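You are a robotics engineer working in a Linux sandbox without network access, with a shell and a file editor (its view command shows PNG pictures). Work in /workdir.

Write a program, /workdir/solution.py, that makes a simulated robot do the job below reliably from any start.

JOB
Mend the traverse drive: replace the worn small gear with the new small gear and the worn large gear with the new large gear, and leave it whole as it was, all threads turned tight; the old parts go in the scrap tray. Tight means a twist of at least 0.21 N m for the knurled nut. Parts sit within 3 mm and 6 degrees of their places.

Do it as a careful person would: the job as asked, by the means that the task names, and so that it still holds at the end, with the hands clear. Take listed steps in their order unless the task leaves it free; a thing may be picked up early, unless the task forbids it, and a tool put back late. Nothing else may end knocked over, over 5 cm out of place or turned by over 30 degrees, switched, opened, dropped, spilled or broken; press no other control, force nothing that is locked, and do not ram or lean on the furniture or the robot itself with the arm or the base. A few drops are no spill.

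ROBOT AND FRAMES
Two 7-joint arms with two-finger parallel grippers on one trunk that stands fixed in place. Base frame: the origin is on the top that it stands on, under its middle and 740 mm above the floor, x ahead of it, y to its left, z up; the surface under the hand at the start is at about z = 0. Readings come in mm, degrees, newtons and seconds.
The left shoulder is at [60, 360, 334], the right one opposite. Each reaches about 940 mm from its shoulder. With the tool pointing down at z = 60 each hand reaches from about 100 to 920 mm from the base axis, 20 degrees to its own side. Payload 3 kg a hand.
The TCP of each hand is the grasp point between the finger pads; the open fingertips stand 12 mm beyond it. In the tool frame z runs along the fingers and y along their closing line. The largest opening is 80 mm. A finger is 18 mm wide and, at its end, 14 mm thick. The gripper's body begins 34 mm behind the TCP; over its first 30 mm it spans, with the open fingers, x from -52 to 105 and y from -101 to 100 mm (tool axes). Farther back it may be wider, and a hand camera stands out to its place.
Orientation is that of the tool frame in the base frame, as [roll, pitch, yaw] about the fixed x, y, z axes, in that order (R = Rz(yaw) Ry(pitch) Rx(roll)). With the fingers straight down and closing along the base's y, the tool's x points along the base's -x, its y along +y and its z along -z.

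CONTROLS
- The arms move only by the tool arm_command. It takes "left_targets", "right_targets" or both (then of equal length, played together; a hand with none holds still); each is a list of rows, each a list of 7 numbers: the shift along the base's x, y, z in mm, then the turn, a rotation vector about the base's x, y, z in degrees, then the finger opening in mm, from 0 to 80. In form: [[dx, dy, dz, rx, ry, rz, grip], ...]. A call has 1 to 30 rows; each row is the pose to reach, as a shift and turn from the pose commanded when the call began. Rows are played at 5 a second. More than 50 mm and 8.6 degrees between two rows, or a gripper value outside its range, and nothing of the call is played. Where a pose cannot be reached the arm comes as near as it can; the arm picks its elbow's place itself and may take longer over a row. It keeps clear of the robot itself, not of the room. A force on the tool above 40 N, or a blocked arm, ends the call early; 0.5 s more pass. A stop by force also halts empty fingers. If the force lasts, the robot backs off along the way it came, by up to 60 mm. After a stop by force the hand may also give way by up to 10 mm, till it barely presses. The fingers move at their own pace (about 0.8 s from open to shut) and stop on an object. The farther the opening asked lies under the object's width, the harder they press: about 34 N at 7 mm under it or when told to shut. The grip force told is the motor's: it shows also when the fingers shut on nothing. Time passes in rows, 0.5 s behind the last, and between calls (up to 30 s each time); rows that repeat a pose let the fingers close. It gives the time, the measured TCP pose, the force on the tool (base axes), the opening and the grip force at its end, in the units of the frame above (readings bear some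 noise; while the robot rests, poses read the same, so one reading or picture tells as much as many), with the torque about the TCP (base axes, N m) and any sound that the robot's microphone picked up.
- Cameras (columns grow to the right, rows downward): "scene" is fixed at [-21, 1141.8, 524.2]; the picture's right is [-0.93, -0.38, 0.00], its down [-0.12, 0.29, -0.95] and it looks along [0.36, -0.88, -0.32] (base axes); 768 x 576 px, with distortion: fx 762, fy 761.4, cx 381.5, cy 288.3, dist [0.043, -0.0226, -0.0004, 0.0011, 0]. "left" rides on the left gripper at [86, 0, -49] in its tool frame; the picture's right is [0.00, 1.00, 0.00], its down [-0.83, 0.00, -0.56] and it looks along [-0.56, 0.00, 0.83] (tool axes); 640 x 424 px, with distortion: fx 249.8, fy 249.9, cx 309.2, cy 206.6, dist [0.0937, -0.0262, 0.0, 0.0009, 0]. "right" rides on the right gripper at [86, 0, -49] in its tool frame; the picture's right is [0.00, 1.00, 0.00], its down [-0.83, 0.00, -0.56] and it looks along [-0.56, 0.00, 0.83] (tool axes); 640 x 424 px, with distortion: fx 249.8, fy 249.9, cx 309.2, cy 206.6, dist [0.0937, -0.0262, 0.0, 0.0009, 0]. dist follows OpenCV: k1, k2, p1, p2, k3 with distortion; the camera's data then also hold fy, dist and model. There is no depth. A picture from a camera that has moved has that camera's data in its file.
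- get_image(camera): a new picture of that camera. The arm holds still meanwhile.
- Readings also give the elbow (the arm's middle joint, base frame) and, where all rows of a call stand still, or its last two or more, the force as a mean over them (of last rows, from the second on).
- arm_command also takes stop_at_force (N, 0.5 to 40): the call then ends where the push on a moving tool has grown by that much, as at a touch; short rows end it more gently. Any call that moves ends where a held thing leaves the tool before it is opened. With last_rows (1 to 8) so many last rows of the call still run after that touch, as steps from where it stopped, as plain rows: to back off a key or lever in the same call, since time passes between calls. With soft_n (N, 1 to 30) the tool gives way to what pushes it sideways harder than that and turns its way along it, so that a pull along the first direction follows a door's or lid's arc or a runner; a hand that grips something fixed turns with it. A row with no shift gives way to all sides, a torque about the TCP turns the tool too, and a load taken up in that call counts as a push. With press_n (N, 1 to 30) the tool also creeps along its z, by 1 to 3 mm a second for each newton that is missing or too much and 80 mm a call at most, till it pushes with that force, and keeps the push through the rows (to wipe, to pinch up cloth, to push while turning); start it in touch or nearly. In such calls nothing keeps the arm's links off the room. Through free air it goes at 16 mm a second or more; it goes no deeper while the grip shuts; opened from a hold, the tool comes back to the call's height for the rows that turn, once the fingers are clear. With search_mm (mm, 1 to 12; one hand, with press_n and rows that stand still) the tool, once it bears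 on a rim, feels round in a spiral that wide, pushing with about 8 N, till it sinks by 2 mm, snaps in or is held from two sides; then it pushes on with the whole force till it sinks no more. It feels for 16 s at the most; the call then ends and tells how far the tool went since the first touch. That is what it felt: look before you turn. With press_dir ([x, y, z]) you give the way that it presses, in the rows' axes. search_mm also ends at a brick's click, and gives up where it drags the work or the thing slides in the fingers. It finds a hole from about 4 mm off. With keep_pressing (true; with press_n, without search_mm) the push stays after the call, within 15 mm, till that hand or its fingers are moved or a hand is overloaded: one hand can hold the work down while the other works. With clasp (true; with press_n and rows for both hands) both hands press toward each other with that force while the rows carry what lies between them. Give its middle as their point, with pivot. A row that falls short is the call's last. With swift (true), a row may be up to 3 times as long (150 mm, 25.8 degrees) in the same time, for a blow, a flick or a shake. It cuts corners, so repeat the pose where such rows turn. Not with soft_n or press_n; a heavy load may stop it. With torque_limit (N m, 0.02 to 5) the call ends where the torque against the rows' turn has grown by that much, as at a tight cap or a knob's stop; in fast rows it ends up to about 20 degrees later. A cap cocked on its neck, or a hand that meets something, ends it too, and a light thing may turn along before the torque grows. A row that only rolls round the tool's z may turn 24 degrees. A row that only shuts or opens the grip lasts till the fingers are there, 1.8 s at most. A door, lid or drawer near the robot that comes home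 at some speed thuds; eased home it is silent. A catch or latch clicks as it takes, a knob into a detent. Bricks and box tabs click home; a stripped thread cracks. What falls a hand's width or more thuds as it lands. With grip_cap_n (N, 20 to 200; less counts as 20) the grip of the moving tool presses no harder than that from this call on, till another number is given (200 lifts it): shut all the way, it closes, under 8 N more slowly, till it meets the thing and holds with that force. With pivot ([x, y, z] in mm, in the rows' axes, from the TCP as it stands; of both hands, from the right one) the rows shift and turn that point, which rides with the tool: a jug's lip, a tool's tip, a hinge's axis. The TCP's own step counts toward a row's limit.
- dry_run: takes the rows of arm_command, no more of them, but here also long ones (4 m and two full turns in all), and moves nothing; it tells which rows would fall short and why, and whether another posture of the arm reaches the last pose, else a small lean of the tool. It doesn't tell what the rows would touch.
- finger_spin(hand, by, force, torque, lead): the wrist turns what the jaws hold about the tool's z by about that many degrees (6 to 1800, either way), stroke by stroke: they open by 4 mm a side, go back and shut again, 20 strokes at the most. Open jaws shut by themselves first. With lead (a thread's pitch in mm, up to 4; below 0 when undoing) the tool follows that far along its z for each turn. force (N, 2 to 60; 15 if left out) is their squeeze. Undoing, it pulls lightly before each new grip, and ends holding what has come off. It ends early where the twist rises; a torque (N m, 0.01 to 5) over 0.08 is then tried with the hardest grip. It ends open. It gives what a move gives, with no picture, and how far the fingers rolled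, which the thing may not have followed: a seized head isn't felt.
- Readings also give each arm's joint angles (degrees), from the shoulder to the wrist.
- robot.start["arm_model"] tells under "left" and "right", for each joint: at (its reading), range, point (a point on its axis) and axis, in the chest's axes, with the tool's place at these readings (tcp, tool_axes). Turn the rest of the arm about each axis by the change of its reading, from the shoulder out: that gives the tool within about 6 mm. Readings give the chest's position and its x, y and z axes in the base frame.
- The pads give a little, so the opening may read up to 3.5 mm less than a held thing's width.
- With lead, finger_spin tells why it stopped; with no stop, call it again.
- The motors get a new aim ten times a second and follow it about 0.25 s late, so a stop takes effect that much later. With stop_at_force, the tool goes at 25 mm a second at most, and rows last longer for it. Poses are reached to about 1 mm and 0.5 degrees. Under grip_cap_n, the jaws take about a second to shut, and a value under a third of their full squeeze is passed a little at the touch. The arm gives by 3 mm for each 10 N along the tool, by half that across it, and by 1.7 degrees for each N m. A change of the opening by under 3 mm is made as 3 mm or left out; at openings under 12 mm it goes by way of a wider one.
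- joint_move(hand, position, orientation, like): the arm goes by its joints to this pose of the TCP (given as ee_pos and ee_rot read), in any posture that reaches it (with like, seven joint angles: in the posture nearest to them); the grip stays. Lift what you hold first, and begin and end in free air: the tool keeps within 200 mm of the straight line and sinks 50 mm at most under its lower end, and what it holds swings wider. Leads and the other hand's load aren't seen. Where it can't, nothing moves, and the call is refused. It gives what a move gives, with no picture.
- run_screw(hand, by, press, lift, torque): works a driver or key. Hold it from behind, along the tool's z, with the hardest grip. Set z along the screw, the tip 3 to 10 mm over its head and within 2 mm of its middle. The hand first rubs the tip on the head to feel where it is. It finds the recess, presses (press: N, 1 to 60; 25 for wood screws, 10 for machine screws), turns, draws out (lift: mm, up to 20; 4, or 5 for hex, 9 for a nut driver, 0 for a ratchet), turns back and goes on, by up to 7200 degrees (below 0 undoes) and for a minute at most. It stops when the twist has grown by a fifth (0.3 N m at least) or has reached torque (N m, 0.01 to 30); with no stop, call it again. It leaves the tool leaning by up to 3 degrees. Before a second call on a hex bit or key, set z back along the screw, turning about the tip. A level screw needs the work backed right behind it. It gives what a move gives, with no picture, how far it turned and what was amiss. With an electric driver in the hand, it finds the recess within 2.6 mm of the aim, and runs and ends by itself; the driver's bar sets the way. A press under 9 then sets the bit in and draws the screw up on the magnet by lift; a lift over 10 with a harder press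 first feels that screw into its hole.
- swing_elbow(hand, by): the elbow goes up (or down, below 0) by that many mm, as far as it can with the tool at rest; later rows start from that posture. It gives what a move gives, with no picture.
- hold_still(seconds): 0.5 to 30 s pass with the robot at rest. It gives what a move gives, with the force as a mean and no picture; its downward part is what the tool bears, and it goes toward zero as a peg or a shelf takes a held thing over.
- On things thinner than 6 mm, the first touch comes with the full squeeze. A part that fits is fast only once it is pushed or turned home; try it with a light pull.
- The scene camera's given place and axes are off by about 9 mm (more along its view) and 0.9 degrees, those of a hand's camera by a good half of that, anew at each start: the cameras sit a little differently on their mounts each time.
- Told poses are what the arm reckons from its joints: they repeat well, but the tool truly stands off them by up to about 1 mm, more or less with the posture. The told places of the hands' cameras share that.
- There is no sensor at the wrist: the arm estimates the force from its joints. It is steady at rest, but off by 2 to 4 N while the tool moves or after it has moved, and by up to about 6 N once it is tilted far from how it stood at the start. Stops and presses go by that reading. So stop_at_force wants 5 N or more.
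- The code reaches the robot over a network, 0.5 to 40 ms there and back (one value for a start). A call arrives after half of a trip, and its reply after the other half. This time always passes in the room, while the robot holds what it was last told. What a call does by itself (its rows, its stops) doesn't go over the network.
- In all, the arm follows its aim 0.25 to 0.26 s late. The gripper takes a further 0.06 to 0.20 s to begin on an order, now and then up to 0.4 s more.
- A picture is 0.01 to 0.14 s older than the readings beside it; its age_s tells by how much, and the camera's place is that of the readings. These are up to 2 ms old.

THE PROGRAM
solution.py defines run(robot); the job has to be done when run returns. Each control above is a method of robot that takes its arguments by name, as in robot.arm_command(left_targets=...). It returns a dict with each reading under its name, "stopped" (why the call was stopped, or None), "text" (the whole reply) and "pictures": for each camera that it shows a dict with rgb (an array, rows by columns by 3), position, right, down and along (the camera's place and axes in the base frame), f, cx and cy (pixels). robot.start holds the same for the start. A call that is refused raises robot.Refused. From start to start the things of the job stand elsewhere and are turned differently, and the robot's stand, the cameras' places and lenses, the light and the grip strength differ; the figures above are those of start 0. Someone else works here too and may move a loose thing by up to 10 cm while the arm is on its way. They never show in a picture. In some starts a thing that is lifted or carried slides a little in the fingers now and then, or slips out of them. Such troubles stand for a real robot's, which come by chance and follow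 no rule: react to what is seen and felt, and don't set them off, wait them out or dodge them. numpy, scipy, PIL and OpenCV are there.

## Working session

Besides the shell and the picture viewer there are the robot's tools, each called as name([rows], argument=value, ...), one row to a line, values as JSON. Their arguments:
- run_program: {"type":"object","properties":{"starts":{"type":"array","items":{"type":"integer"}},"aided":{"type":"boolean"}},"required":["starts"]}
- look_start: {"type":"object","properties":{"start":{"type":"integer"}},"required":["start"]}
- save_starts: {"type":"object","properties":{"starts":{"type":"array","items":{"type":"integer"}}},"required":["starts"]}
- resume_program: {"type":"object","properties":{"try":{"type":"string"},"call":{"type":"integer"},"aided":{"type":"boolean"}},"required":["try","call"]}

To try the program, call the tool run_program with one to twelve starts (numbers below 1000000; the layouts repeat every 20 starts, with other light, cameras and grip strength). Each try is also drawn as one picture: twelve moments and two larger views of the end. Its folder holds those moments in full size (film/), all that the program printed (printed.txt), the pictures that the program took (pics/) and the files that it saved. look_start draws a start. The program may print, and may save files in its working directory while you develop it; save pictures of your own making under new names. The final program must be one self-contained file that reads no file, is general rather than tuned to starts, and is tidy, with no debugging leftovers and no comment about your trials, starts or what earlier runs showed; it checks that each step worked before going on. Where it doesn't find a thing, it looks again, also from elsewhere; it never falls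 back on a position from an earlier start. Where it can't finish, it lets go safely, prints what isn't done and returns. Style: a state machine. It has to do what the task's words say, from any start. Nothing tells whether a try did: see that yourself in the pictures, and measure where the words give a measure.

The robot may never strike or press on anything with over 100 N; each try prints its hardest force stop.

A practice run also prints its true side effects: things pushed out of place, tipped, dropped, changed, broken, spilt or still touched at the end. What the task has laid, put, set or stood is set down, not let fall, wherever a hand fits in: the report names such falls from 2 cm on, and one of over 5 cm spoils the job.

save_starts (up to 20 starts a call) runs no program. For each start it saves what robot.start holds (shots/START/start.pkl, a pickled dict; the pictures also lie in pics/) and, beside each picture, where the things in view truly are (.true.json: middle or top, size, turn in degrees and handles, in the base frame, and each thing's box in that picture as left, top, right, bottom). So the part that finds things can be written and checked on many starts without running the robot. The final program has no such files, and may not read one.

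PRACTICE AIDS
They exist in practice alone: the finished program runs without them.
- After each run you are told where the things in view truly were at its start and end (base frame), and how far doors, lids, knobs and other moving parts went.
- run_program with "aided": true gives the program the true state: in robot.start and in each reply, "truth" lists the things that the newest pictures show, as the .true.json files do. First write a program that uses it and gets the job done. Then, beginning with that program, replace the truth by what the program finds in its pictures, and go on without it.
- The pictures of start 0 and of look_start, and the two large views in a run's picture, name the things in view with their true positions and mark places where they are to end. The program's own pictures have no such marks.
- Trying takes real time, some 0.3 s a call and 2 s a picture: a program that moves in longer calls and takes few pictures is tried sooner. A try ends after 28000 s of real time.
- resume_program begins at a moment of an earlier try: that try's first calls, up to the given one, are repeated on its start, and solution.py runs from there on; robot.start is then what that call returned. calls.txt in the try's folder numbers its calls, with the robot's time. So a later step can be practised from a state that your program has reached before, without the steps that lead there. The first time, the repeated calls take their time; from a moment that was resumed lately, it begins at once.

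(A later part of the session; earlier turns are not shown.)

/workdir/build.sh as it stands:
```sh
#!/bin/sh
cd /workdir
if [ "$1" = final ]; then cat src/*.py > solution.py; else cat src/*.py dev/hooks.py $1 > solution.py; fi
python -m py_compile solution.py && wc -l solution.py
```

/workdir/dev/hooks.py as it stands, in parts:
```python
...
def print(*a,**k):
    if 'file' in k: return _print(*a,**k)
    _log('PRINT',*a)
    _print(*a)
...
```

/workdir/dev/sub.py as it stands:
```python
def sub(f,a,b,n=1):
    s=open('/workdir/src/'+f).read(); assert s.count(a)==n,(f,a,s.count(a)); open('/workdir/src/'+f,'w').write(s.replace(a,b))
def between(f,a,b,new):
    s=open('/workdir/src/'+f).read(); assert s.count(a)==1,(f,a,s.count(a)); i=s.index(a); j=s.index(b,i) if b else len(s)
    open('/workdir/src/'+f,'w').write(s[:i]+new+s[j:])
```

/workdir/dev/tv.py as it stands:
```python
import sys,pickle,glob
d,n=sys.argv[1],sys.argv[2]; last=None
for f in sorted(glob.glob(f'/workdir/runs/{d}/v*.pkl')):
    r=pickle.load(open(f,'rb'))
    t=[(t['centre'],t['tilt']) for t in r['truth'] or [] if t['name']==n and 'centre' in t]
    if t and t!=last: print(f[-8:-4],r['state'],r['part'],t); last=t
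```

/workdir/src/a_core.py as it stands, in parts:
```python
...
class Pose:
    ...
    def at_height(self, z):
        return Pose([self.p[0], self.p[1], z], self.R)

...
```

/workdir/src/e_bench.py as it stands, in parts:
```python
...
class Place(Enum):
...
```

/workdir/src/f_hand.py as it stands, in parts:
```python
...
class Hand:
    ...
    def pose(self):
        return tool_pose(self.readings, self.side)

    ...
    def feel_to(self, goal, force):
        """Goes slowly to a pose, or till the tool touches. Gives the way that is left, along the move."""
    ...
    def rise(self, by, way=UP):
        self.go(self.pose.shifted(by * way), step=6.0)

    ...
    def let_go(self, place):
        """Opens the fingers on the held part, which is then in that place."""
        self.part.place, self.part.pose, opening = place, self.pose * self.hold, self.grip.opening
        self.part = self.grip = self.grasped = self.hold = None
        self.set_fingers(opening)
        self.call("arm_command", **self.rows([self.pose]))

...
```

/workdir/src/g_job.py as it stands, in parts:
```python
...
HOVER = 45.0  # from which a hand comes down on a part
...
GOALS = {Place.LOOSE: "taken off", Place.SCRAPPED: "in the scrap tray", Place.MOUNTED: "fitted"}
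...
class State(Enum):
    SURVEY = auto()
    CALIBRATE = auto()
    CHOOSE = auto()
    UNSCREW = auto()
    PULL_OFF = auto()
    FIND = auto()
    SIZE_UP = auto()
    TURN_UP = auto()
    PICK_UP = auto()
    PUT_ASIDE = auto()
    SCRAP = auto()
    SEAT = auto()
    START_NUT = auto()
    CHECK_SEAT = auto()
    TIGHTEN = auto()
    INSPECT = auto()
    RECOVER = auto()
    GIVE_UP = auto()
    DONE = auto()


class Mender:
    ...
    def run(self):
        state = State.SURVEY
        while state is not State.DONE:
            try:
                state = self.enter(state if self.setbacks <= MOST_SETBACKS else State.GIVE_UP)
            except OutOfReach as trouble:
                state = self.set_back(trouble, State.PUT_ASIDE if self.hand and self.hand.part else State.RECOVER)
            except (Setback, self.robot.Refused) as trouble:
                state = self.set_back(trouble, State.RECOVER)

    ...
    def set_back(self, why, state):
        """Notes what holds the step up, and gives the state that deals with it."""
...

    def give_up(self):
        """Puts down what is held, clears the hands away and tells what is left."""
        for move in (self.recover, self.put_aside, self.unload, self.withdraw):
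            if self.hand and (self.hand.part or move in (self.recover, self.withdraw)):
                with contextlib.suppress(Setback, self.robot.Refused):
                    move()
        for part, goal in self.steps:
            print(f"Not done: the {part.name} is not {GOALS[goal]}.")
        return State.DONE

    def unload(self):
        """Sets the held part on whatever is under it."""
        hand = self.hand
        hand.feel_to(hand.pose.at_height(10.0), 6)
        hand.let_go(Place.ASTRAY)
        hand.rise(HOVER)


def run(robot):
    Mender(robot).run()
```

```bash
cd /workdir && python3 dev/tv.py 042_start145 "knurled nut" | head -14 | cut -c1-170; grep -A22 "STATE PUT_ASIDE nut" runs/042_start145/log.txt | head -48 | grep "STATE\|  part" | cut -c1-150; sed -n '/STATE PULL_OFF bridge/,/STATE PULL_OFF worn small/p' runs/042_start145/log.txt | grep -v "dry\|best\|view" | cut -c1-150 | head -40
```

```text
v001 SURVEY None [([220.0, 114.0, 59.0], 0), ([220.0, -74.0, 59.0], 0)]
v015 UNSCREW None [([220.0, 114.0, 59.0], 0), ([220.0, -74.0, 63.0], 0)]
v016 UNSCREW None [([220.0, 114.0, 59.0], 0), ([220.0, -74.0, 66.0], 0)]
v017 PUT_ASIDE nut at the far end [([220.0, 114.0, 59.0], 0), ([220.0, -74.0, 96.0], 0)]
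v018 PUT_ASIDE nut at the far end [([220.0, 114.0, 59.0], 0), ([321.0, -40.0, 43.0], 0)]
v019 PUT_ASIDE None [([220.0, 114.0, 59.0], 0), ([320.0, -40.0, 8.0], 0)]
v021 UNSCREW None [([220.0, 114.0, 63.0], 0), ([320.0, -40.0, 8.0], 0)]
v022 UNSCREW None [([220.0, 114.0, 65.0], 0), ([320.0, -40.0, 8.0], 0)]
v023 UNSCREW None [([220.0, 114.0, 67.0], 0), ([320.0, -40.0, 8.0], 0)]
v024 PUT_ASIDE nut at the pinion's end [([220.0, 114.0, 97.0], 0), ([320.0, -40.0, 8.0], 0)]
v025 PUT_ASIDE nut at the pinion's end [([340.0, -100.0, 44.0], 1), ([320.0, -40.0, 8.0], 0)]
v026 PUT_ASIDE None [([340.0, -100.0, 8.0], 0), ([320.0, -40.0, 8.0], 0)]
v029 FIND None [([412.0, -105.0, 8.0], 0), ([402.0, -43.0, 8.0], 0)]
v062 PICK_UP nut at the pinion's end [([412.0, -105.0, 8.0], 0), ([402.0, -43.0, 38.0], 0)]
[289 c83] STATE PUT_ASIDE nut at the far end
[320 c97]   part (320.5,-40.0,0.0 h0.0 t0.0)
[320 c97] STATE UNSCREW nut at the pinion's end
[610 c143] STATE PUT_ASIDE nut at the pinion's end
[632 c153]   part (339.8,-99.5,0.0 h0.0 t0.0)
[632 c153] STATE PULL_OFF bridge
[632 c153] STATE PULL_OFF bridge
[633 c154]    arm_co r 1  (338.7,-99.9,58.5 h-30.3 t0.7) F [-0.5, 0.4, -0.4] w 36.2 q [-75, -20, 130, 154, 52, 19, -143]
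[635 c157]    arm_co r 9  (221.1,9.1,111.3 h0.3 t0.3) F [-0.1, 0.6, -0.5] w 36.2 q [-38, -10, 109, 154, 24, 23, -131]
[635 c158]   fit v27 19 (220.6,20.2,0.0 h0.0 t0.0) -> (219.9,20.0,0.0 h0.1 t0.0) d [-0.73, -0.2, 0.0] r [0.0, 0.0, 0.0] s 0.88
[636 c159]    arm_co r 2  (219.6,8.6,111.3 h-0.3 t0.2) F [-0.4, 0.6, -0.1] w 36.2 q [-37, -10, 108, 155, 24, 23, -130]
[637 c160]    arm_co r 2  (219.6,8.6,111.3 h0.2 t0.2) F [-0.4, 0.8, 0.0] w 36.2 q [-37, -10, 109, 155, 24, 23, -130]
[638 c161]    arm_co r 2  (220.8,8.9,111.2 h0.2 t0.4) F [-1.1, 0.7, 0.1] w 36.2 q [-38, -9, 109, 154, 24, 23, -131]
[642 c162]    arm_co r 19 {'stop_at_force': 8} (219.8,7.7,66.3 h0.2 t0.1) F [0.4, -0.5, 0.9] w 36.2 q [-56, -19, 132, 152, 44, 20, -145]
[644 c163]    arm_co r 1  (219.7,8.1,66.3 h-0.2 t0.1) F [0.2, -0.4, 0.6] w 19.7 q [-56, -19, 132, 152, 45, 20, -145]
[645 c164]    arm_co r 2  (219.7,8.1,66.2 h-0.2 t0.1) F [-0.2, -0.7, 0.4] w 19.7 q [-56, -19, 132, 152, 45, 20, -145]
[647 c165]    arm_co r 7  (219.2,7.4,100.4 h-0.3 t0.2) F [-0.2, 0.3, -2.2] w 19.7 q [-43, -12, 116, 154, 30, 22, -134]
[647 c165] STATE PUT_ASIDE bridge
[651 c168]    arm_co r 22  (300.6,-108.5,100.0 h-0.1 t0.4) F [-2.0, 0.1, -0.3] w 12.6 q [-25, -5, 77, 164, 20, 17, -148] stopped in row 5 (right hand)
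[651 c168] PRINT Held up: the bridge slipped out of the fingers.
[651 c168] STATE RECOVER bridge
[652 c169]    hold_s r 0 {'seconds': 1.0} (300.5,-108.3,100.1 h-0.1 t0.2) F [-2.0, 0.3, -0.2] w 12.6 q [-25, -6, 77, 164, 20, 17, -147]
[653 c170]    arm_co r 1  (300.5,-108.3,100.0 h-0.1 t0.2) F [-1.9, 0.0, 0.0] w 35.7 q [-25, -6, 77, 164, 20, 17, -147]
[654 c171]    arm_co r 1  (300.5,-108.4,100.0 h-0.1 t0.2) F [-1.9, 0.2, -0.1] w 35.7 q [-25, -6, 77, 164, 20, 17, -147]
[660 c174]    arm_co r 25  (410.1,-400.5,335.1 h180.0 t0.0) F [-0.5, 0.6, -1.5] w 35.7 q [-60, -52, 46, 149, 36, 76, -38]
[662 c175]    arm_co r 11  (229.5,-699.7,335.0 h160.0 t0.4) F [0.2, 1.1, -0.5] w 35.7 q [-91, -33, 25, 147, 15, 63, -56]
[663 c176]    swing_ r 0 {'by': 200} (229.6,-699.8,335.0 h160.0 t0.3) F [-0.1, 0.4, -0.6] w 35.7 q [-82, -31, 17, 147, 10, 62, -51] right hand out of 
[663 c176] STATE FIND bridge
[666 c177]    arm_co l 11  (410.0,399.3,334.3 h180.2 t0.2) F [0.0, -0.5, 1.1] w 45.1 q [-20, -36, 12, 151, 8, 64, -13]
[668 c178]    arm_co l 1  (409.8,399.6,335.3 h180.2 t0.2) F [0.3, -0.8, 0.8] w 60.2 q [-20, -36, 12, 151, 8, 64, -13]
[672 c180]    arm_co l 18  (302.7,-108.7,112.8 h180.0 t10.1) F [-0.5, -1.1, 0.9] w 60.2 q [13, 28, 46, 127, -18, 39, 72]
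[672 c181]   sight v29 [('(219.3,153.4,-11.3 h177.0 t8.8)', 0.11), ('(341.5,-47.6,1.9 h0.4 t0.9)', 0.89), ('(267.2,128.9,26.6 h141.2 t17.6)', 0.1)]
[672 c181]   sight v29 [('(230.0,-292.3,0.0 h0.0 t0.0)', 0.0), ('(413.6,-105.8,-1.0 h-0.0 t2.2)', 1.0)]
[672 c181]   sight v29 [('(230.0,-292.3,0.0 h0.0 t0.0)', 0.0), ('(413.6,-105.8,-1.0 h-0.0 t2.2)', 1.0)]
[672 c181]   sight v29 [('(334.4,36.9,6.8 h-2.9 t20.1)', 0.25), ('(332.4,-30.1,9.4 h-2.8 t34.3)', 0.27), ('(326.5,-103.1,10.7 h0.4 t28.5)', 0.2)]
[672 c181]   sight v29 [('(324.8,32.9,11.0 h-1.0 t15.3)', 0.17), ('(327.1,-32.6,10.4 h-2.5 t34.4)', 0.26), ('(330.9,-112.2,17.4 h-1.2 t17.9)', 0.25)]
[672 c181]   sight v29 [('(324.8,32.9,11.0 h-1.0 t15.3)', 0.17), ('(327.1,-32.6,10.4 h-2.5 t34.4)', 0.26), ('(330.9,-112.2,17.4 h-1.2 t17.9)', 0.25)]
[672 c181]   sight v29 [('(334.4,36.9,6.8 h-2.9 t20.1)', 0.25), ('(332.4,-30.1,9.4 h-2.8 t34.3)', 0.27), ('(326.5,-103.1,10.7 h0.4 t28.5)', 0.2)]
[680 c183]    arm_co l 17  (371.4,-7.7,252.7 h59.9 t10.1) F [0.6, -1.4, 1.2] w 60.2 q [-46, 17, 101, 133, -31, 59, -45]
[680 c184]   sight v30 [('(264.4,19.3,-3.9 h51.0 t11.5)', 0.28), ('(341.5,-47.2,0.4 h0.9 t4.9)', 0.89), ('(192.4,20.0,11.9 h6.7 t12.3)', 0.31)]
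[680 c184]   sight v30 [('(401.8,-44.7,-2.8 h-0.0 t0.9)', 0.92), ('(412.9,-103.8,1.0 h-0.3 t10.3)', 0.86)]
[680 c184]   sight v30 [('(263.3,167.3,4.6 h0.9 t13.2)', 0.57), ('(349.5,37.8,8.5 h1.5 t27.8)', 0.35), ('(350.3,-11.8,9.8 h4.3 t40.3)', 0.39)]
[680 c184]   sight v30 [('(263.1,172.6,4.3 h-0.0 t0.4)', 0.97), ('(338.3,46.2,-7.1 h-0.1 t6.9)', 0.46), ('(340.7,-6.4,3.0 h-1.6 t20.7)', 0.32)]
[686 c186]    arm_co l 14  (367.3,-74.3,108.5 h-30.2 t10.3) F [0.9, -0.5, 2.1] w 60.2 q [-10, 51, 67, 120, -51, 60, -123]
[686 c187]   sight v31 [('(342.3,-47.3,2.3 h1.0 t0.9)', 0.86), ('(241.0,87.8,-6.6 h73.2 t8.2)', 0.38), ('(342.2,-47.1,2.3 h1.0 t0.8)', 0.83)]
[686 c187]   part (342.3,-47.3,2.3 h1.0 t0.9)
```

```bash
cd /workdir && python3 - <<'E'
exec(open('/workdir/dev/sub.py').read())
sub('g_job.py','''    RECOVER = auto()
''','''    RECOVER = auto()
    UNLOAD = auto()
''')
sub('g_job.py','''                state = self.set_back(trouble, State.PUT_ASIDE if self.hand and self.hand.part else State.RECOVER)
''','''                free_hand = State.UNLOAD if state is State.PUT_ASIDE else State.PUT_ASIDE
                state = self.set_back(trouble, free_hand if self.hand and self.hand.part else State.RECOVER)
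''')
between('g_job.py','    def give_up(self):','def run(robot):','''    def unload(self):
        """Sets the held part on whatever is under it."""
        hand = self.hand
        hand.feel_to(hand.pose.at_height(10.0), 6)
        hand.let_go(Place.ASTRAY)
        hand.rise(HOVER)
        return State.RECOVER

    def give_up(self):
        """Puts down what is held, clears the hands away and tells what is left."""
        for move in (self.recover, self.put_aside, self.unload, self.withdraw):
            if self.hand and (self.hand.part or move in (self.recover, self.withdraw)):
                with contextlib.suppress(Setback, self.robot.Refused):
                    move()
        for part, goal in self.steps:
            print(f"Not done: the {part.name} is not {GOALS[goal]}.")
        return State.DONE


''')
E
./build.sh && awk 'length>120' src/*.py
```

```text
2004 solution.py
```

run_program(starts=[145,158,159,160,162,164,165,166,167,172,173,185], aided=true)

```text
start 145: the program ran to its end; ended at 1514 s after 580 calls; force stops 0; side effects: none; picture: runs/044_start145/film.png
truly, at the start (base frame, mm): small gear middle [261.0, 174.0, 12.0], turned -137.0 degrees; large gear middle [272.0, 287.0, 24.0], turned 81.0 degrees; shaft bridge middle [220.0, 20.0, 57.0], turned -90.0 degrees; knurled nut middle [220.0, 114.0, 59.0], turned -90.0 degrees; knurled nut middle [220.0, -74.0, 59.0], turned -90.0 degrees; worn small gear middle [220.0, 32.0, 30.0], turned -90.0 degrees; worn large gear middle [220.0, -15.0, 30.0], turned -90.0 degrees; scrap tray top [270.0, -320.0, 4.0], turned -90.0 degrees; leaflet middle [504.0, 36.0, 133.0], turned -82.0 degrees; spares board middle [252.0, 334.0, 12.0], turned -102.0 degrees
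truly, at the end (base frame, mm): brass pinion middle [220.0, 66.0, 30.0], turned -90.0 degrees; small gear middle [220.0, 32.0, 30.0], turned -123.0 degrees; large gear middle [220.0, -15.0, 30.0], turned 156.0 degrees; shaft bridge middle [220.0, 20.0, 57.0], turned -90.0 degrees; knurled nut middle [220.0, 114.0, 60.0], turned -99.0 degrees; knurled nut middle [220.0, -74.0, 59.0], turned -143.0 degrees; worn small gear middle [309.0, -290.0, 16.0], turned -74.0 degrees; worn large gear middle [323.0, -337.0, 16.0], turned -3.0 degrees; scrap tray top [270.0, -320.0, 4.0], turned -90.0 degrees; leaflet middle [504.0, 36.0, 133.0], turned -82.0 degrees; scrap tray middle [270.0, -320.0, 18.0], turned -90.0 degrees
Held up: the new large gear is held awkwardly and has to be taken anew.
The drive is mended.

start 158: the program ran to its end; ended at 1358 s after 508 calls; force stops 0; side effects: none; picture: runs/044_start158/film.png
truly, at the start (base frame, mm): brass pinion middle [320.0, 116.0, 30.0], turned -90.0 degrees; small gear middle [421.0, 388.0, 24.0], turned -157.0 degrees; large gear middle [229.0, 299.0, 12.0], turned 72.0 degrees; shaft bridge middle [320.0, 70.0, 57.0], turned -90.0 degrees; knurled nut middle [320.0, 164.0, 59.0], turned -90.0 degrees; knurled nut middle [320.0, -24.0, 59.0], turned -90.0 degrees; worn small gear middle [320.0, 82.0, 30.0], turned -90.0 degrees; worn large gear middle [320.0, 35.0, 30.0], turned -90.0 degrees; scrap tray top [370.0, -270.0, 4.0], turned -90.0 degrees; leaflet middle [661.0, 40.0, 133.0], turned -69.0 degrees; spares board middle [396.0, 366.0, 12.0], turned -110.0 degrees; scrap tray middle [370.0, -270.0, 18.0], turned -90.0 degrees
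truly, at the end (base frame, mm): small gear middle [320.0, 82.0, 30.0], turned 157.0 degrees; large gear middle [320.0, 36.0, 30.0], turned 40.0 degrees; shaft bridge middle [320.0, 71.0, 57.0], turned -90.0 degrees; knurled nut middle [320.0, 164.0, 60.0], turned -95.0 degrees; knurled nut middle [320.0, -24.0, 59.0], turned 161.0 degrees; worn small gear middle [408.0, -238.0, 16.0], turned -80.0 degrees; worn large gear middle [410.0, -302.0, 16.0], turned -82.0 degrees; scrap tray top [370.0, -270.0, 4.0], turned -90.0 degrees; scrap tray middle [370.0, -270.0, 18.0], turned -90.0 degrees; leaflet middle [661.0, 40.0, 133.0], turned -69.0 degrees
Held up: the nut at the far end slipped out of the fingers.
Held up: the new large gear is held awkwardly and has to be taken anew.
The drive is mended.

start 159: the program ran to its end; ended at 1277 s after 430 calls; force stops 0; side effects: none; picture: runs/044_start159/film.png
truly, at the start (base frame, mm): brass pinion middle [320.0, 16.0, 30.0], turned -90.0 degrees; small gear middle [248.0, 86.0, 12.0], turned -125.0 degrees; large gear middle [347.0, 333.0, 24.0], turned -71.0 degrees; shaft bridge middle [320.0, -30.0, 57.0], turned -90.0 degrees; knurled nut middle [320.0, 64.0, 59.0], turned -90.0 degrees; knurled nut middle [320.0, -124.0, 59.0], turned -90.0 degrees; worn small gear middle [320.0, -18.0, 30.0], turned -90.0 degrees; worn large gear middle [320.0, -64.0, 30.0], turned -90.0 degrees; scrap tray top [370.0, -370.0, 4.0], turned -90.0 degrees; leaflet middle [694.0, -101.0, 133.0], turned -89.0 degrees; scrap tray middle [370.0, -370.0, 18.0], turned -90.0 degrees; spares board middle [331.0, 298.0, 12.0], turned -89.0 degrees
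truly, at the end (base frame, mm): brass pinion middle [320.0, 16.0, 30.0], turned -90.0 degrees; small gear middle [320.0, -18.0, 30.0], turned -19.0 degrees; large gear middle [320.0, -64.0, 30.0], turned -22.0 degrees; shaft bridge middle [320.0, -29.0, 57.0], turned -90.0 degrees; knurled nut middle [320.0, 64.0, 60.0], turned -62.0 degrees; knurled nut middle [320.0, -124.0, 60.0], turned -44.0 degrees; worn small gear middle [423.0, -355.0, 16.0], turned -49.0 degrees; worn large gear middle [397.0, -402.0, 16.0], turned -88.0 degrees; scrap tray top [370.0, -370.0, 4.0], turned -90.0 degrees; scrap tray middle [370.0, -370.0, 18.0], turned -90.0 degrees; leaflet middle [694.0, -101.0, 133.0], turned -89.0 degrees
The drive is mended.

start 160: the program ran to its end; ended at 1409 s after 463 calls; force stops 0; side effects: none; picture: runs/044_start160/film.png
truly, at the start (base frame, mm): brass pinion middle [270.0, 116.0, 30.0], turned -90.0 degrees; small gear middle [376.0, 230.0, 12.0], turned 133.0 degrees; large gear middle [364.0, 324.0, 24.0], turned 175.0 degrees; shaft bridge middle [270.0, 70.0, 57.0], turned -90.0 degrees; knurled nut middle [270.0, 164.0, 59.0], turned -90.0 degrees; knurled nut middle [270.0, -24.0, 59.0], turned -90.0 degrees; worn small gear middle [270.0, 82.0, 30.0], turned -90.0 degrees; worn large gear middle [270.0, 35.0, 30.0], turned -90.0 degrees; leaflet middle [619.0, -70.0, 133.0], turned -105.0 degrees; spares board middle [280.0, 330.0, 12.0], turned -103.0 degrees
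truly, at the end (base frame, mm): brass pinion middle [270.0, 116.0, 30.0], turned -86.0 degrees; small gear middle [270.0, 82.0, 30.0], turned 85.0 degrees; large gear middle [270.0, 35.0, 30.0], turned -170.0 degrees; shaft bridge middle [271.0, 70.0, 57.0], turned -90.0 degrees; knurled nut middle [270.0, 164.0, 60.0], turned -12.0 degrees; knurled nut middle [270.0, -24.0, 59.0], turned 145.0 degrees; worn small gear middle [373.0, -255.0, 16.0], turned -48.0 degrees; worn large gear middle [294.0, -238.0, 16.0], turned -91.0 degrees; scrap tray top [320.0, -270.0, 4.0], turned -90.0 degrees; scrap tray middle [320.0, -270.0, 18.0], turned -90.0 degrees; leaflet middle [619.0, -70.0, 133.0], turned -105.0 degrees; dished disc middle [320.0, -997.0, 25.0], turned -90.0 degrees
The drive is mended.

start 162: the program ran to its end; ended at 1288 s after 431 calls; force stops 0; side effects: none; picture: runs/044_start162/film.png
truly, at the start (base frame, mm): small gear middle [357.0, -59.0, 12.0], turned -141.0 degrees; large gear middle [284.0, 199.0, 18.0], turned -172.0 degrees; shaft bridge middle [270.0, -30.0, 57.0], turned -90.0 degrees; knurled nut middle [270.0, 64.0, 59.0], turned -90.0 degrees; knurled nut middle [270.0, -124.0, 59.0], turned -90.0 degrees; worn small gear middle [270.0, -18.0, 30.0], turned -90.0 degrees; worn large gear middle [270.0, -64.0, 30.0], turned -90.0 degrees; scrap tray top [320.0, -370.0, 4.0], turned -90.0 degrees; leaflet middle [552.0, -92.0, 133.0], turned -93.0 degrees; scrap tray middle [320.0, -370.0, 18.0], turned -90.0 degrees
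truly, at the end (base frame, mm): brass pinion middle [270.0, 16.0, 30.0], turned -88.0 degrees; small gear middle [270.0, -18.0, 30.0], turned 121.0 degrees; large gear middle [270.0, -64.0, 30.0], turned -112.0 degrees; shaft bridge middle [270.0, -30.0, 57.0], turned -90.0 degrees; knurled nut middle [270.0, 64.0, 60.0], turned 10.0 degrees; knurled nut middle [270.0, -124.0, 59.0], turned -127.0 degrees; worn small gear middle [373.0, -352.0, 16.0], turned -11.0 degrees; worn large gear middle [357.0, -403.0, 16.0], turned -91.0 degrees; scrap tray top [320.0, -370.0, 4.0], turned -90.0 degrees; leaflet middle [552.0, -92.0, 133.0], turned -93.0 degrees; scrap tray middle [320.0, -370.0, 18.0], turned -90.0 degrees
The drive is mended.

start 164: the program ran to its end; ended at 1287 s after 439 calls; force stops 0; side effects: none; picture: runs/044_start164/film.png
truly, at the start (base frame, mm): brass pinion middle [320.0, 66.0, 30.0], turned -90.0 degrees; large gear middle [364.0, 432.0, 12.0], turned -37.0 degrees; shaft bridge middle [320.0, 20.0, 57.0], turned -90.0 degrees; knurled nut middle [320.0, 114.0, 59.0], turned -90.0 degrees; knurled nut middle [320.0, -74.0, 59.0], turned -90.0 degrees; worn small gear middle [320.0, 32.0, 30.0], turned -90.0 degrees; worn large gear middle [320.0, -15.0, 30.0], turned -90.0 degrees; scrap tray top [370.0, -320.0, 4.0], turned -90.0 degrees; leaflet middle [690.0, -2.0, 133.0], turned -94.0 degrees; scrap tray middle [370.0, -320.0, 18.0], turned -90.0 degrees; spares board middle [280.0, 355.0, 12.0], turned -92.0 degrees
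truly, at the end (base frame, mm): brass pinion middle [320.0, 66.0, 30.0], turned -91.0 degrees; small gear middle [320.0, 32.0, 30.0], turned -52.0 degrees; large gear middle [320.0, -15.0, 30.0], turned -23.0 degrees; shaft bridge middle [319.0, 20.0, 57.0], turned -90.0 degrees; knurled nut middle [320.0, 114.0, 60.0], turned 112.0 degrees; knurled nut middle [320.0, -74.0, 59.0], turned 86.0 degrees; worn small gear middle [422.0, -303.0, 16.0], turned -53.0 degrees; worn large gear middle [396.0, -352.0, 16.0], turned -98.0 degrees; scrap tray top [370.0, -320.0, 4.0], turned -90.0 degrees; scrap tray middle [370.0, -320.0, 18.0], turned -90.0 degrees; leaflet middle [690.0, -2.0, 133.0], turned -94.0 degrees
The drive is mended.

start 165: the program ran to its end; ended at 1387 s after 486 calls; force stops 0; side effects: none; picture: runs/044_start165/film.png
truly, at the start (base frame, mm): brass pinion middle [220.0, 66.0, 30.0], turned -90.0 degrees; small gear middle [261.0, 174.0, 12.0], turned -137.0 degrees; large gear middle [272.0, 287.0, 24.0], turned 81.0 degrees; shaft bridge middle [220.0, 20.0, 57.0], turned -90.0 degrees; knurled nut middle [220.0, 114.0, 59.0], turned -90.0 degrees; knurled nut middle [220.0, -74.0, 59.0], turned -90.0 degrees; worn small gear middle [220.0, 32.0, 30.0], turned -90.0 degrees; worn large gear middle [220.0, -15.0, 30.0], turned -90.0 degrees; scrap tray top [270.0, -320.0, 4.0], turned -90.0 degrees; leaflet middle [504.0, 36.0, 133.0], turned -82.0 degrees; spares board middle [252.0, 334.0, 12.0], turned -102.0 degrees
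truly, at the end (base frame, mm): brass pinion middle [220.0, 66.0, 30.0], turned -92.0 degrees; small gear middle [220.0, 32.0, 30.0], turned -123.0 degrees; large gear middle [220.0, -14.0, 30.0], turned 6.0 degrees; shaft bridge middle [220.0, 20.0, 57.0], turned -90.0 degrees; knurled nut middle [220.0, 114.0, 60.0], turned -1.0 degrees; knurled nut middle [220.0, -74.0, 59.0], turned 102.0 degrees; worn small gear middle [309.0, -288.0, 16.0], turned -110.0 degrees; worn large gear middle [322.0, -337.0, 16.0], turned -127.0 degrees; scrap tray top [270.0, -320.0, 4.0], turned -90.0 degrees; leaflet middle [504.0, 36.0, 133.0], turned -82.0 degrees; scrap tray middle [270.0, -320.0, 18.0], turned -90.0 degrees
Held up: the nut at the pinion's end slipped out of the fingers.
The drive is mended.

start 166: the program ran to its end; ended at 1421 s after 526 calls; force stops 0; side effects: none; picture: runs/044_start166/film.png
truly, at the start (base frame, mm): small gear middle [234.0, 256.0, 12.0], turned -49.0 degrees; large gear middle [462.0, 76.0, 12.0], turned 170.0 degrees; shaft bridge middle [320.0, -30.0, 57.0], turned -90.0 degrees; knurled nut middle [320.0, 64.0, 59.0], turned -90.0 degrees; knurled nut middle [320.0, -124.0, 59.0], turned -90.0 degrees; worn small gear middle [320.0, -18.0, 30.0], turned -90.0 degrees; worn large gear middle [320.0, -65.0, 30.0], turned -90.0 degrees; scrap tray top [370.0, -370.0, 4.0], turned -90.0 degrees; scrap tray middle [370.0, -370.0, 18.0], turned -90.0 degrees; leaflet middle [637.0, -76.0, 133.0], turned -93.0 degrees
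truly, at the end (base frame, mm): brass pinion middle [320.0, 16.0, 30.0], turned -82.0 degrees; small gear middle [320.0, -18.0, 30.0], turned -21.0 degrees; large gear middle [320.0, -64.0, 30.0], turned 52.0 degrees; shaft bridge middle [320.0, -30.0, 57.0], turned -90.0 degrees; knurled nut middle [320.0, 64.0, 60.0], turned 110.0 degrees; knurled nut middle [320.0, -124.0, 59.0], turned -133.0 degrees; worn small gear middle [423.0, -354.0, 16.0], turned -52.0 degrees; worn large gear middle [397.0, -402.0, 16.0], turned -83.0 degrees; scrap tray top [370.0, -370.0, 4.0], turned -90.0 degrees; leaflet middle [637.0, -76.0, 133.0], turned -93.0 degrees; scrap tray middle [370.0, -370.0, 18.0], turned -90.0 degrees
Held up: the new small gear is held awkwardly and has to be taken anew.
Held up: the new large gear slipped out of the fingers.
Held up: the nut at the far end slipped out of the fingers.
The drive is mended.

start 167: the program ran to its end; ended at 1287 s after 451 calls; force stops 0; side effects: none; picture: runs/044_start167/film.png
truly, at the start (base frame, mm): brass pinion middle [320.0, 116.0, 30.0], turned -90.0 degrees; small gear middle [238.0, 268.0, 21.0], turned 166.0 degrees; large gear middle [369.0, 294.0, 23.0], turned 1.0 degrees; shaft bridge middle [320.0, 70.0, 57.0], turned -90.0 degrees; knurled nut middle [320.0, 164.0, 59.0], turned -90.0 degrees; knurled nut middle [320.0, -24.0, 59.0], turned -90.0 degrees; worn small gear middle [320.0, 82.0, 30.0], turned -90.0 degrees; worn large gear middle [320.0, 36.0, 30.0], turned -90.0 degrees; scrap tray top [370.0, -270.0, 4.0], turned -90.0 degrees; leaflet middle [603.0, 4.0, 133.0], turned -83.0 degrees; scrap tray middle [370.0, -270.0, 18.0], turned -90.0 degrees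; spares board middle [274.0, 315.0, 12.0], turned -124.0 degrees
truly, at the end (base frame, mm): small gear middle [320.0, 82.0, 30.0], turned 89.0 degrees; large gear middle [320.0, 36.0, 30.0], turned -61.0 degrees; shaft bridge middle [320.0, 71.0, 57.0], turned -90.0 degrees; knurled nut middle [320.0, 164.0, 60.0], turned -172.0 degrees; knurled nut middle [320.0, -24.0, 59.0], turned 33.0 degrees; worn small gear middle [409.0, -239.0, 16.0], turned -77.0 degrees; worn large gear middle [409.0, -302.0, 16.0], turned -89.0 degrees; scrap tray top [370.0, -270.0, 4.0], turned -90.0 degrees; leaflet middle [603.0, 4.0, 133.0], turned -83.0 degrees; scrap tray middle [370.0, -270.0, 18.0], turned -90.0 degrees
The drive is mended.

start 172: the program ran to its end; ended at 1380 s after 514 calls; force stops 0; side effects: none; picture: runs/044_start172/film.png
truly, at the start (base frame, mm): brass pinion middle [270.0, 116.0, 30.0], turned -90.0 degrees; small gear middle [355.0, 77.0, 12.0], turned 88.0 degrees; large gear middle [236.0, 302.0, 24.0], turned -77.0 degrees; shaft bridge middle [270.0, 70.0, 57.0], turned -90.0 degrees; knurled nut middle [270.0, 164.0, 59.0], turned -90.0 degrees; knurled nut middle [270.0, -24.0, 59.0], turned -90.0 degrees; worn small gear middle [270.0, 82.0, 30.0], turned -90.0 degrees; worn large gear middle [270.0, 35.0, 30.0], turned -90.0 degrees; leaflet middle [676.0, 165.0, 133.0], turned -89.0 degrees; spares board middle [321.0, 309.0, 12.0], turned -95.0 degrees; scrap tray middle [320.0, -270.0, 18.0], turned -90.0 degrees
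truly, at the end (base frame, mm): brass pinion middle [270.0, 116.0, 30.0], turned -68.0 degrees; small gear middle [270.0, 82.0, 30.0], turned -19.0 degrees; large gear middle [270.0, 36.0, 30.0], turned -142.0 degrees; shaft bridge middle [269.0, 71.0, 57.0], turned -90.0 degrees; knurled nut middle [270.0, 164.0, 60.0], turned -23.0 degrees; knurled nut middle [270.0, -24.0, 60.0], turned 26.0 degrees; worn small gear middle [294.0, -239.0, 16.0], turned -77.0 degrees; worn large gear middle [372.0, -254.0, 16.0], turned -122.0 degrees; scrap tray top [320.0, -270.0, 4.0], turned -90.0 degrees; scrap tray middle [320.0, -270.0, 18.0], turned -90.0 degrees; dished disc middle [320.0, -997.0, 25.0], turned -90.0 degrees
Held up: the worn small gear slipped out of the fingers.
Held up: the right arm fell short.
Held up: the new large gear is held awkwardly and has to be taken anew.
The drive is mended.

start 173: the program ran to its end; ended at 1290 s after 426 calls; force stops 0; side effects: none; picture: runs/044_start173/film.png
truly, at the start (base frame, mm): brass pinion middle [270.0, 16.0, 30.0], turned -90.0 degrees; small gear middle [347.0, 96.0, 12.0], turned -44.0 degrees; large gear middle [436.0, 132.0, 12.0], turned -132.0 degrees; shaft bridge middle [270.0, -30.0, 57.0], turned -90.0 degrees; knurled nut middle [270.0, 64.0, 59.0], turned -90.0 degrees; knurled nut middle [270.0, -124.0, 59.0], turned -90.0 degrees; worn small gear middle [270.0, -18.0, 30.0], turned -90.0 degrees; worn large gear middle [270.0, -65.0, 30.0], turned -90.0 degrees; leaflet middle [538.0, -187.0, 133.0], turned -87.0 degrees; scrap tray middle [320.0, -370.0, 18.0], turned -90.0 degrees
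truly, at the end (base frame, mm): brass pinion middle [270.0, 16.0, 30.0], turned -86.0 degrees; small gear middle [270.0, -18.0, 30.0], turned -146.0 degrees; large gear middle [270.0, -65.0, 30.0], turned 20.0 degrees; shaft bridge middle [271.0, -30.0, 57.0], turned -90.0 degrees; knurled nut middle [270.0, 64.0, 60.0], turned 85.0 degrees; knurled nut middle [270.0, -124.0, 59.0], turned -103.0 degrees; worn small gear middle [373.0, -355.0, 16.0], turned -132.0 degrees; worn large gear middle [346.0, -402.0, 16.0], turned -91.0 degrees; scrap tray top [320.0, -370.0, 4.0], turned -90.0 degrees; leaflet middle [538.0, -187.0, 133.0], turned -87.0 degrees; scrap tray middle [320.0, -370.0, 18.0], turned -90.0 degrees
The drive is mended.

start 185: the program ran to its end; ended at 1442 s after 581 calls; force stops 0; side effects: none; picture: runs/044_start185/film.png
truly, at the start (base frame, mm): small gear middle [261.0, 174.0, 12.0], turned -137.0 degrees; large gear middle [272.0, 287.0, 24.0], turned 81.0 degrees; shaft bridge middle [220.0, 20.0, 57.0], turned -90.0 degrees; knurled nut middle [220.0, 114.0, 59.0], turned -90.0 degrees; knurled nut middle [220.0, -74.0, 59.0], turned -90.0 degrees; worn small gear middle [220.0, 32.0, 30.0], turned -90.0 degrees; worn large gear middle [220.0, -15.0, 30.0], turned -90.0 degrees; scrap tray top [270.0, -320.0, 4.0], turned -90.0 degrees; leaflet middle [504.0, 36.0, 133.0], turned -82.0 degrees
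truly, at the end (base frame, mm): brass pinion middle [220.0, 66.0, 30.0], turned -90.0 degrees; small gear middle [220.0, 32.0, 30.0], turned -141.0 degrees; large gear middle [220.0, -15.0, 30.0], turned 114.0 degrees; shaft bridge middle [220.0, 21.0, 57.0], turned -91.0 degrees; knurled nut middle [220.0, 114.0, 60.0], turned -32.0 degrees; knurled nut middle [220.0, -74.0, 59.0], turned -140.0 degrees; worn small gear middle [309.0, -288.0, 16.0], turned -97.0 degrees; worn large gear middle [322.0, -336.0, 16.0], turned -95.0 degrees; scrap tray top [270.0, -320.0, 4.0], turned -90.0 degrees; leaflet middle [504.0, 36.0, 133.0], turned -82.0 degrees; scrap tray middle [270.0, -320.0, 18.0], turned -90.0 degrees
Held up: the new large gear is held awkwardly and has to be taken anew.
The drive is mended.
```

```bash
cd /workdir && cp -r src old/src_044 && grep -v "best v\|sight v\|outline\|  view" runs/044_start172/log.txt | grep -B9 -A9 -m1 "arm fell short" | cut -c1-260; for s in 145 185; do echo "== $s"; awk '/STATE/{if(n>12)print st, n; st=$0; n=0} /dry short/{n++}' runs/044_start$s/log.txt; done
```

```text
[785 c286]   fit v44 6 (270.2,69.6,0.0 h0.2 t0.0) -> (270.2,69.5,0.0 h0.2 t0.0) d [0.01, -0.07, 0.0] r [0.0, 0.0, -0.0] s 1.00
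[785 c286] STATE FIND new large gear
[787 c287]    arm_co r 1  (270.1,80.6,95.6 h-75.0 t1.6) F [-1.1, 1.1, -1.7] w 60.2 q [20, 20, 40, 139, -28, 26, -20]
[791 c290]    arm_co r 18  (273.6,301.1,121.2 h180.4 t30.3) F [-0.8, -0.4, 0.3] w 60.2 q [45, 52, 28, 78, 6, 66, 62]
[791 c291]   part (235.7,301.7,12.4 h0.0 t0.7)
[791 c291] STATE PICK_UP new large gear
[798 c292]    arm_co r 1  (273.7,301.0,121.3 h180.5 t30.3) F [-0.7, -0.5, 0.3] w 35.2 q [45, 51, 28, 78, 6, 66, 62]
[798 c293]    swing_ r 0 {'by': 200} (273.7,301.0,121.4 h180.5 t30.3) F [-1.2, 0.6, 0.3] w 35.2 q [48, 50, 23, 78, 10, 67, 60] right hand out of reach, approached as far as the arm can: row 1
[803 c295]    arm_co r 23  (252.8,301.6,110.6 h252.1 t2.0) F [0.1, -0.1, -0.2] w 35.2 q [25, 65, 64, 91, -65, 65, 34] right hand out of reach, approached as far as the arm can: row 12 (row 12: the arm would meet the robot's body; short by 3.0 mm and 10.0 degre
[803 c295] PRINT Held up: the right arm fell short.
[803 c295] STATE RECOVER new large gear
[804 c296]    hold_s r 0 {'seconds': 1.0} (252.8,301.6,110.6 h252.0 t2.0) F [0.1, -0.1, -0.3] w 35.2 q [25, 65, 64, 91, -65, 65, 34]
[805 c298]    swing_ r 0 {'by': 200} (253.0,301.2,110.9 h252.0 t2.0) F [-0.9, -0.7, -1.0] w 35.2 q [34, 53, 48, 92, -47, 54, 27] right hand out of reach, approached as far as the arm can: row 1
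[811 c300]    arm_co r 23  (409.8,-400.4,335.0 h179.7 t0.3) F [-0.2, 0.6, -0.8] w 35.2 q [-122, 62, 127, 148, -44, 83, 33]
[813 c301]    arm_co r 11  (230.0,-699.9,334.9 h160.3 t0.2) F [-0.1, 0.5, -0.5] w 35.2 q [-158, 82, 121, 141, -60, 102, 8]
[814 c302]    swing_ r 0 {'by': 200} (230.0,-699.9,334.7 h160.3 t0.3) F [-0.9, -0.4, 0.0] w 35.2 q [-163, 74, 121, 142, -55, 95, 4] right hand out of reach, approached as far as the arm can: row 1
[819 c303]    joint_ r 0 {'position': [230.0, -700.0, 335.0], 'orientation': [180.0, 0.0, 160.00000000000003], 'like': [-63.43494882292201, -30, 0, 147, 0, 62, -43.434948822922024]} (230.4,-700.2,335.3 h159.9 t0.1) F [-1.9, 0.7, -1.5] w 35.2 q [-62, -29, 0, 14
[819 c303] STATE FIND new large gear
[822 c304]    arm_co l 11  (409.6,399.1,334.9 h180.3 t0.2) F [1.4, 0.7, -0.8] w 60.4 q [-19, -36, 12, 151, 8, 64, -13]
== 145
[798 c276] STATE PICK_UP new large gear 73
== 185
[767 c266] STATE FIND new large gear 25
[775 c296] STATE PICK_UP new large gear 68
```

```bash
cd /workdir && ./build.sh final && cp solution.py old/final_045.py && python3 - <<'E'
import ast,re,collections
src=open('/workdir/solution.py').read(); t=ast.parse(src)
words=collections.Counter(re.findall(r'[A-Za-z_][A-Za-z_0-9]*',src))
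defs=set()
for n in ast.walk(t):
    if isinstance(n,(ast.FunctionDef,ast.ClassDef)): defs.add(n.name)
    elif isinstance(n,ast.Name) and isinstance(n.ctx,ast.Store): defs.add(n.id)
    elif isinstance(n,ast.Attribute) and isinstance(n.ctx,ast.Store): defs.add(n.attr)
    elif isinstance(n,ast.alias): defs.add(n.asname or n.name)
    elif isinstance(n,ast.arg): defs.add(n.arg)
print('used once:',[d for d in defs if words[d]<2 and words[d.upper()]==0])
print('long lines:',[i for i,l in enumerate(src.split('\n'),1) if len(l)>120])
for w in ('open(','pickle','truth','debug','TODO','start 0','trial','earlier run','aided','print('): print(w,src.count(w))
E
grep -n "print(" solution.py; tail -5 solution.py; ls runs | sed 's/.*start//' | sort -n | uniq | tr '\n' ' '
```

```text
1939 solution.py
used once: ['__mul__', '__call__']
long lines: []
open( 0
pickle 0
truth 0
debug 0
TODO 0
start 0 0
trial 0
earlier run 0
aided 0
print( 9
927:            points = places[:, None] + footprint(kind) @ yawed(yaw).T
945:def footprint(kind):
1379:        print(f"Held up: {why}.")
1570:            self.bench.taken_spots.append(spot(footprint(kind)))
1788:            self.bench.taken_spots.append(pose(footprint(kind)))
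1794:            points = spot(footprint(self.part.kind))
1888:            print("Not confirmed: the worn gears in the tray and the nuts on the drive.")
1900:        print("The drive is mended.")
1934:            print(f"Not done: the {part.name} is not {GOALS[goal]}.")
        return State.DONE


def run(robot):
    Mender(robot).run()
0 1 2 3 4 5 6 7 8 9 10 11 12 14 15 16 17 18 19 20 21 22 23 24 25 26 27 28 29 30 31 40 41 42 43 44 45 46 47 48 49 50 51 52 53 54 55 56 57 58 59 63 66 68 69 70 71 75 80 81 82 83 84 85 86 87 88 89 90 91 92 93 94 95 96 97 98 99 100 101 102 103 104 105 106 107 108 109 110 111 112 113 114 115 116 117 118 119 120 121 122 123 124 125 126 127 128 129 130 131 132 133 134 135 136 137 138 139 140 141 142 143 144 145 146 147 148 149 150 151 152 153 154 155 156 157 158 159 160 161 162 163 164 165 166 167 168 169 170 171 172 173 183 185 189 190 
```

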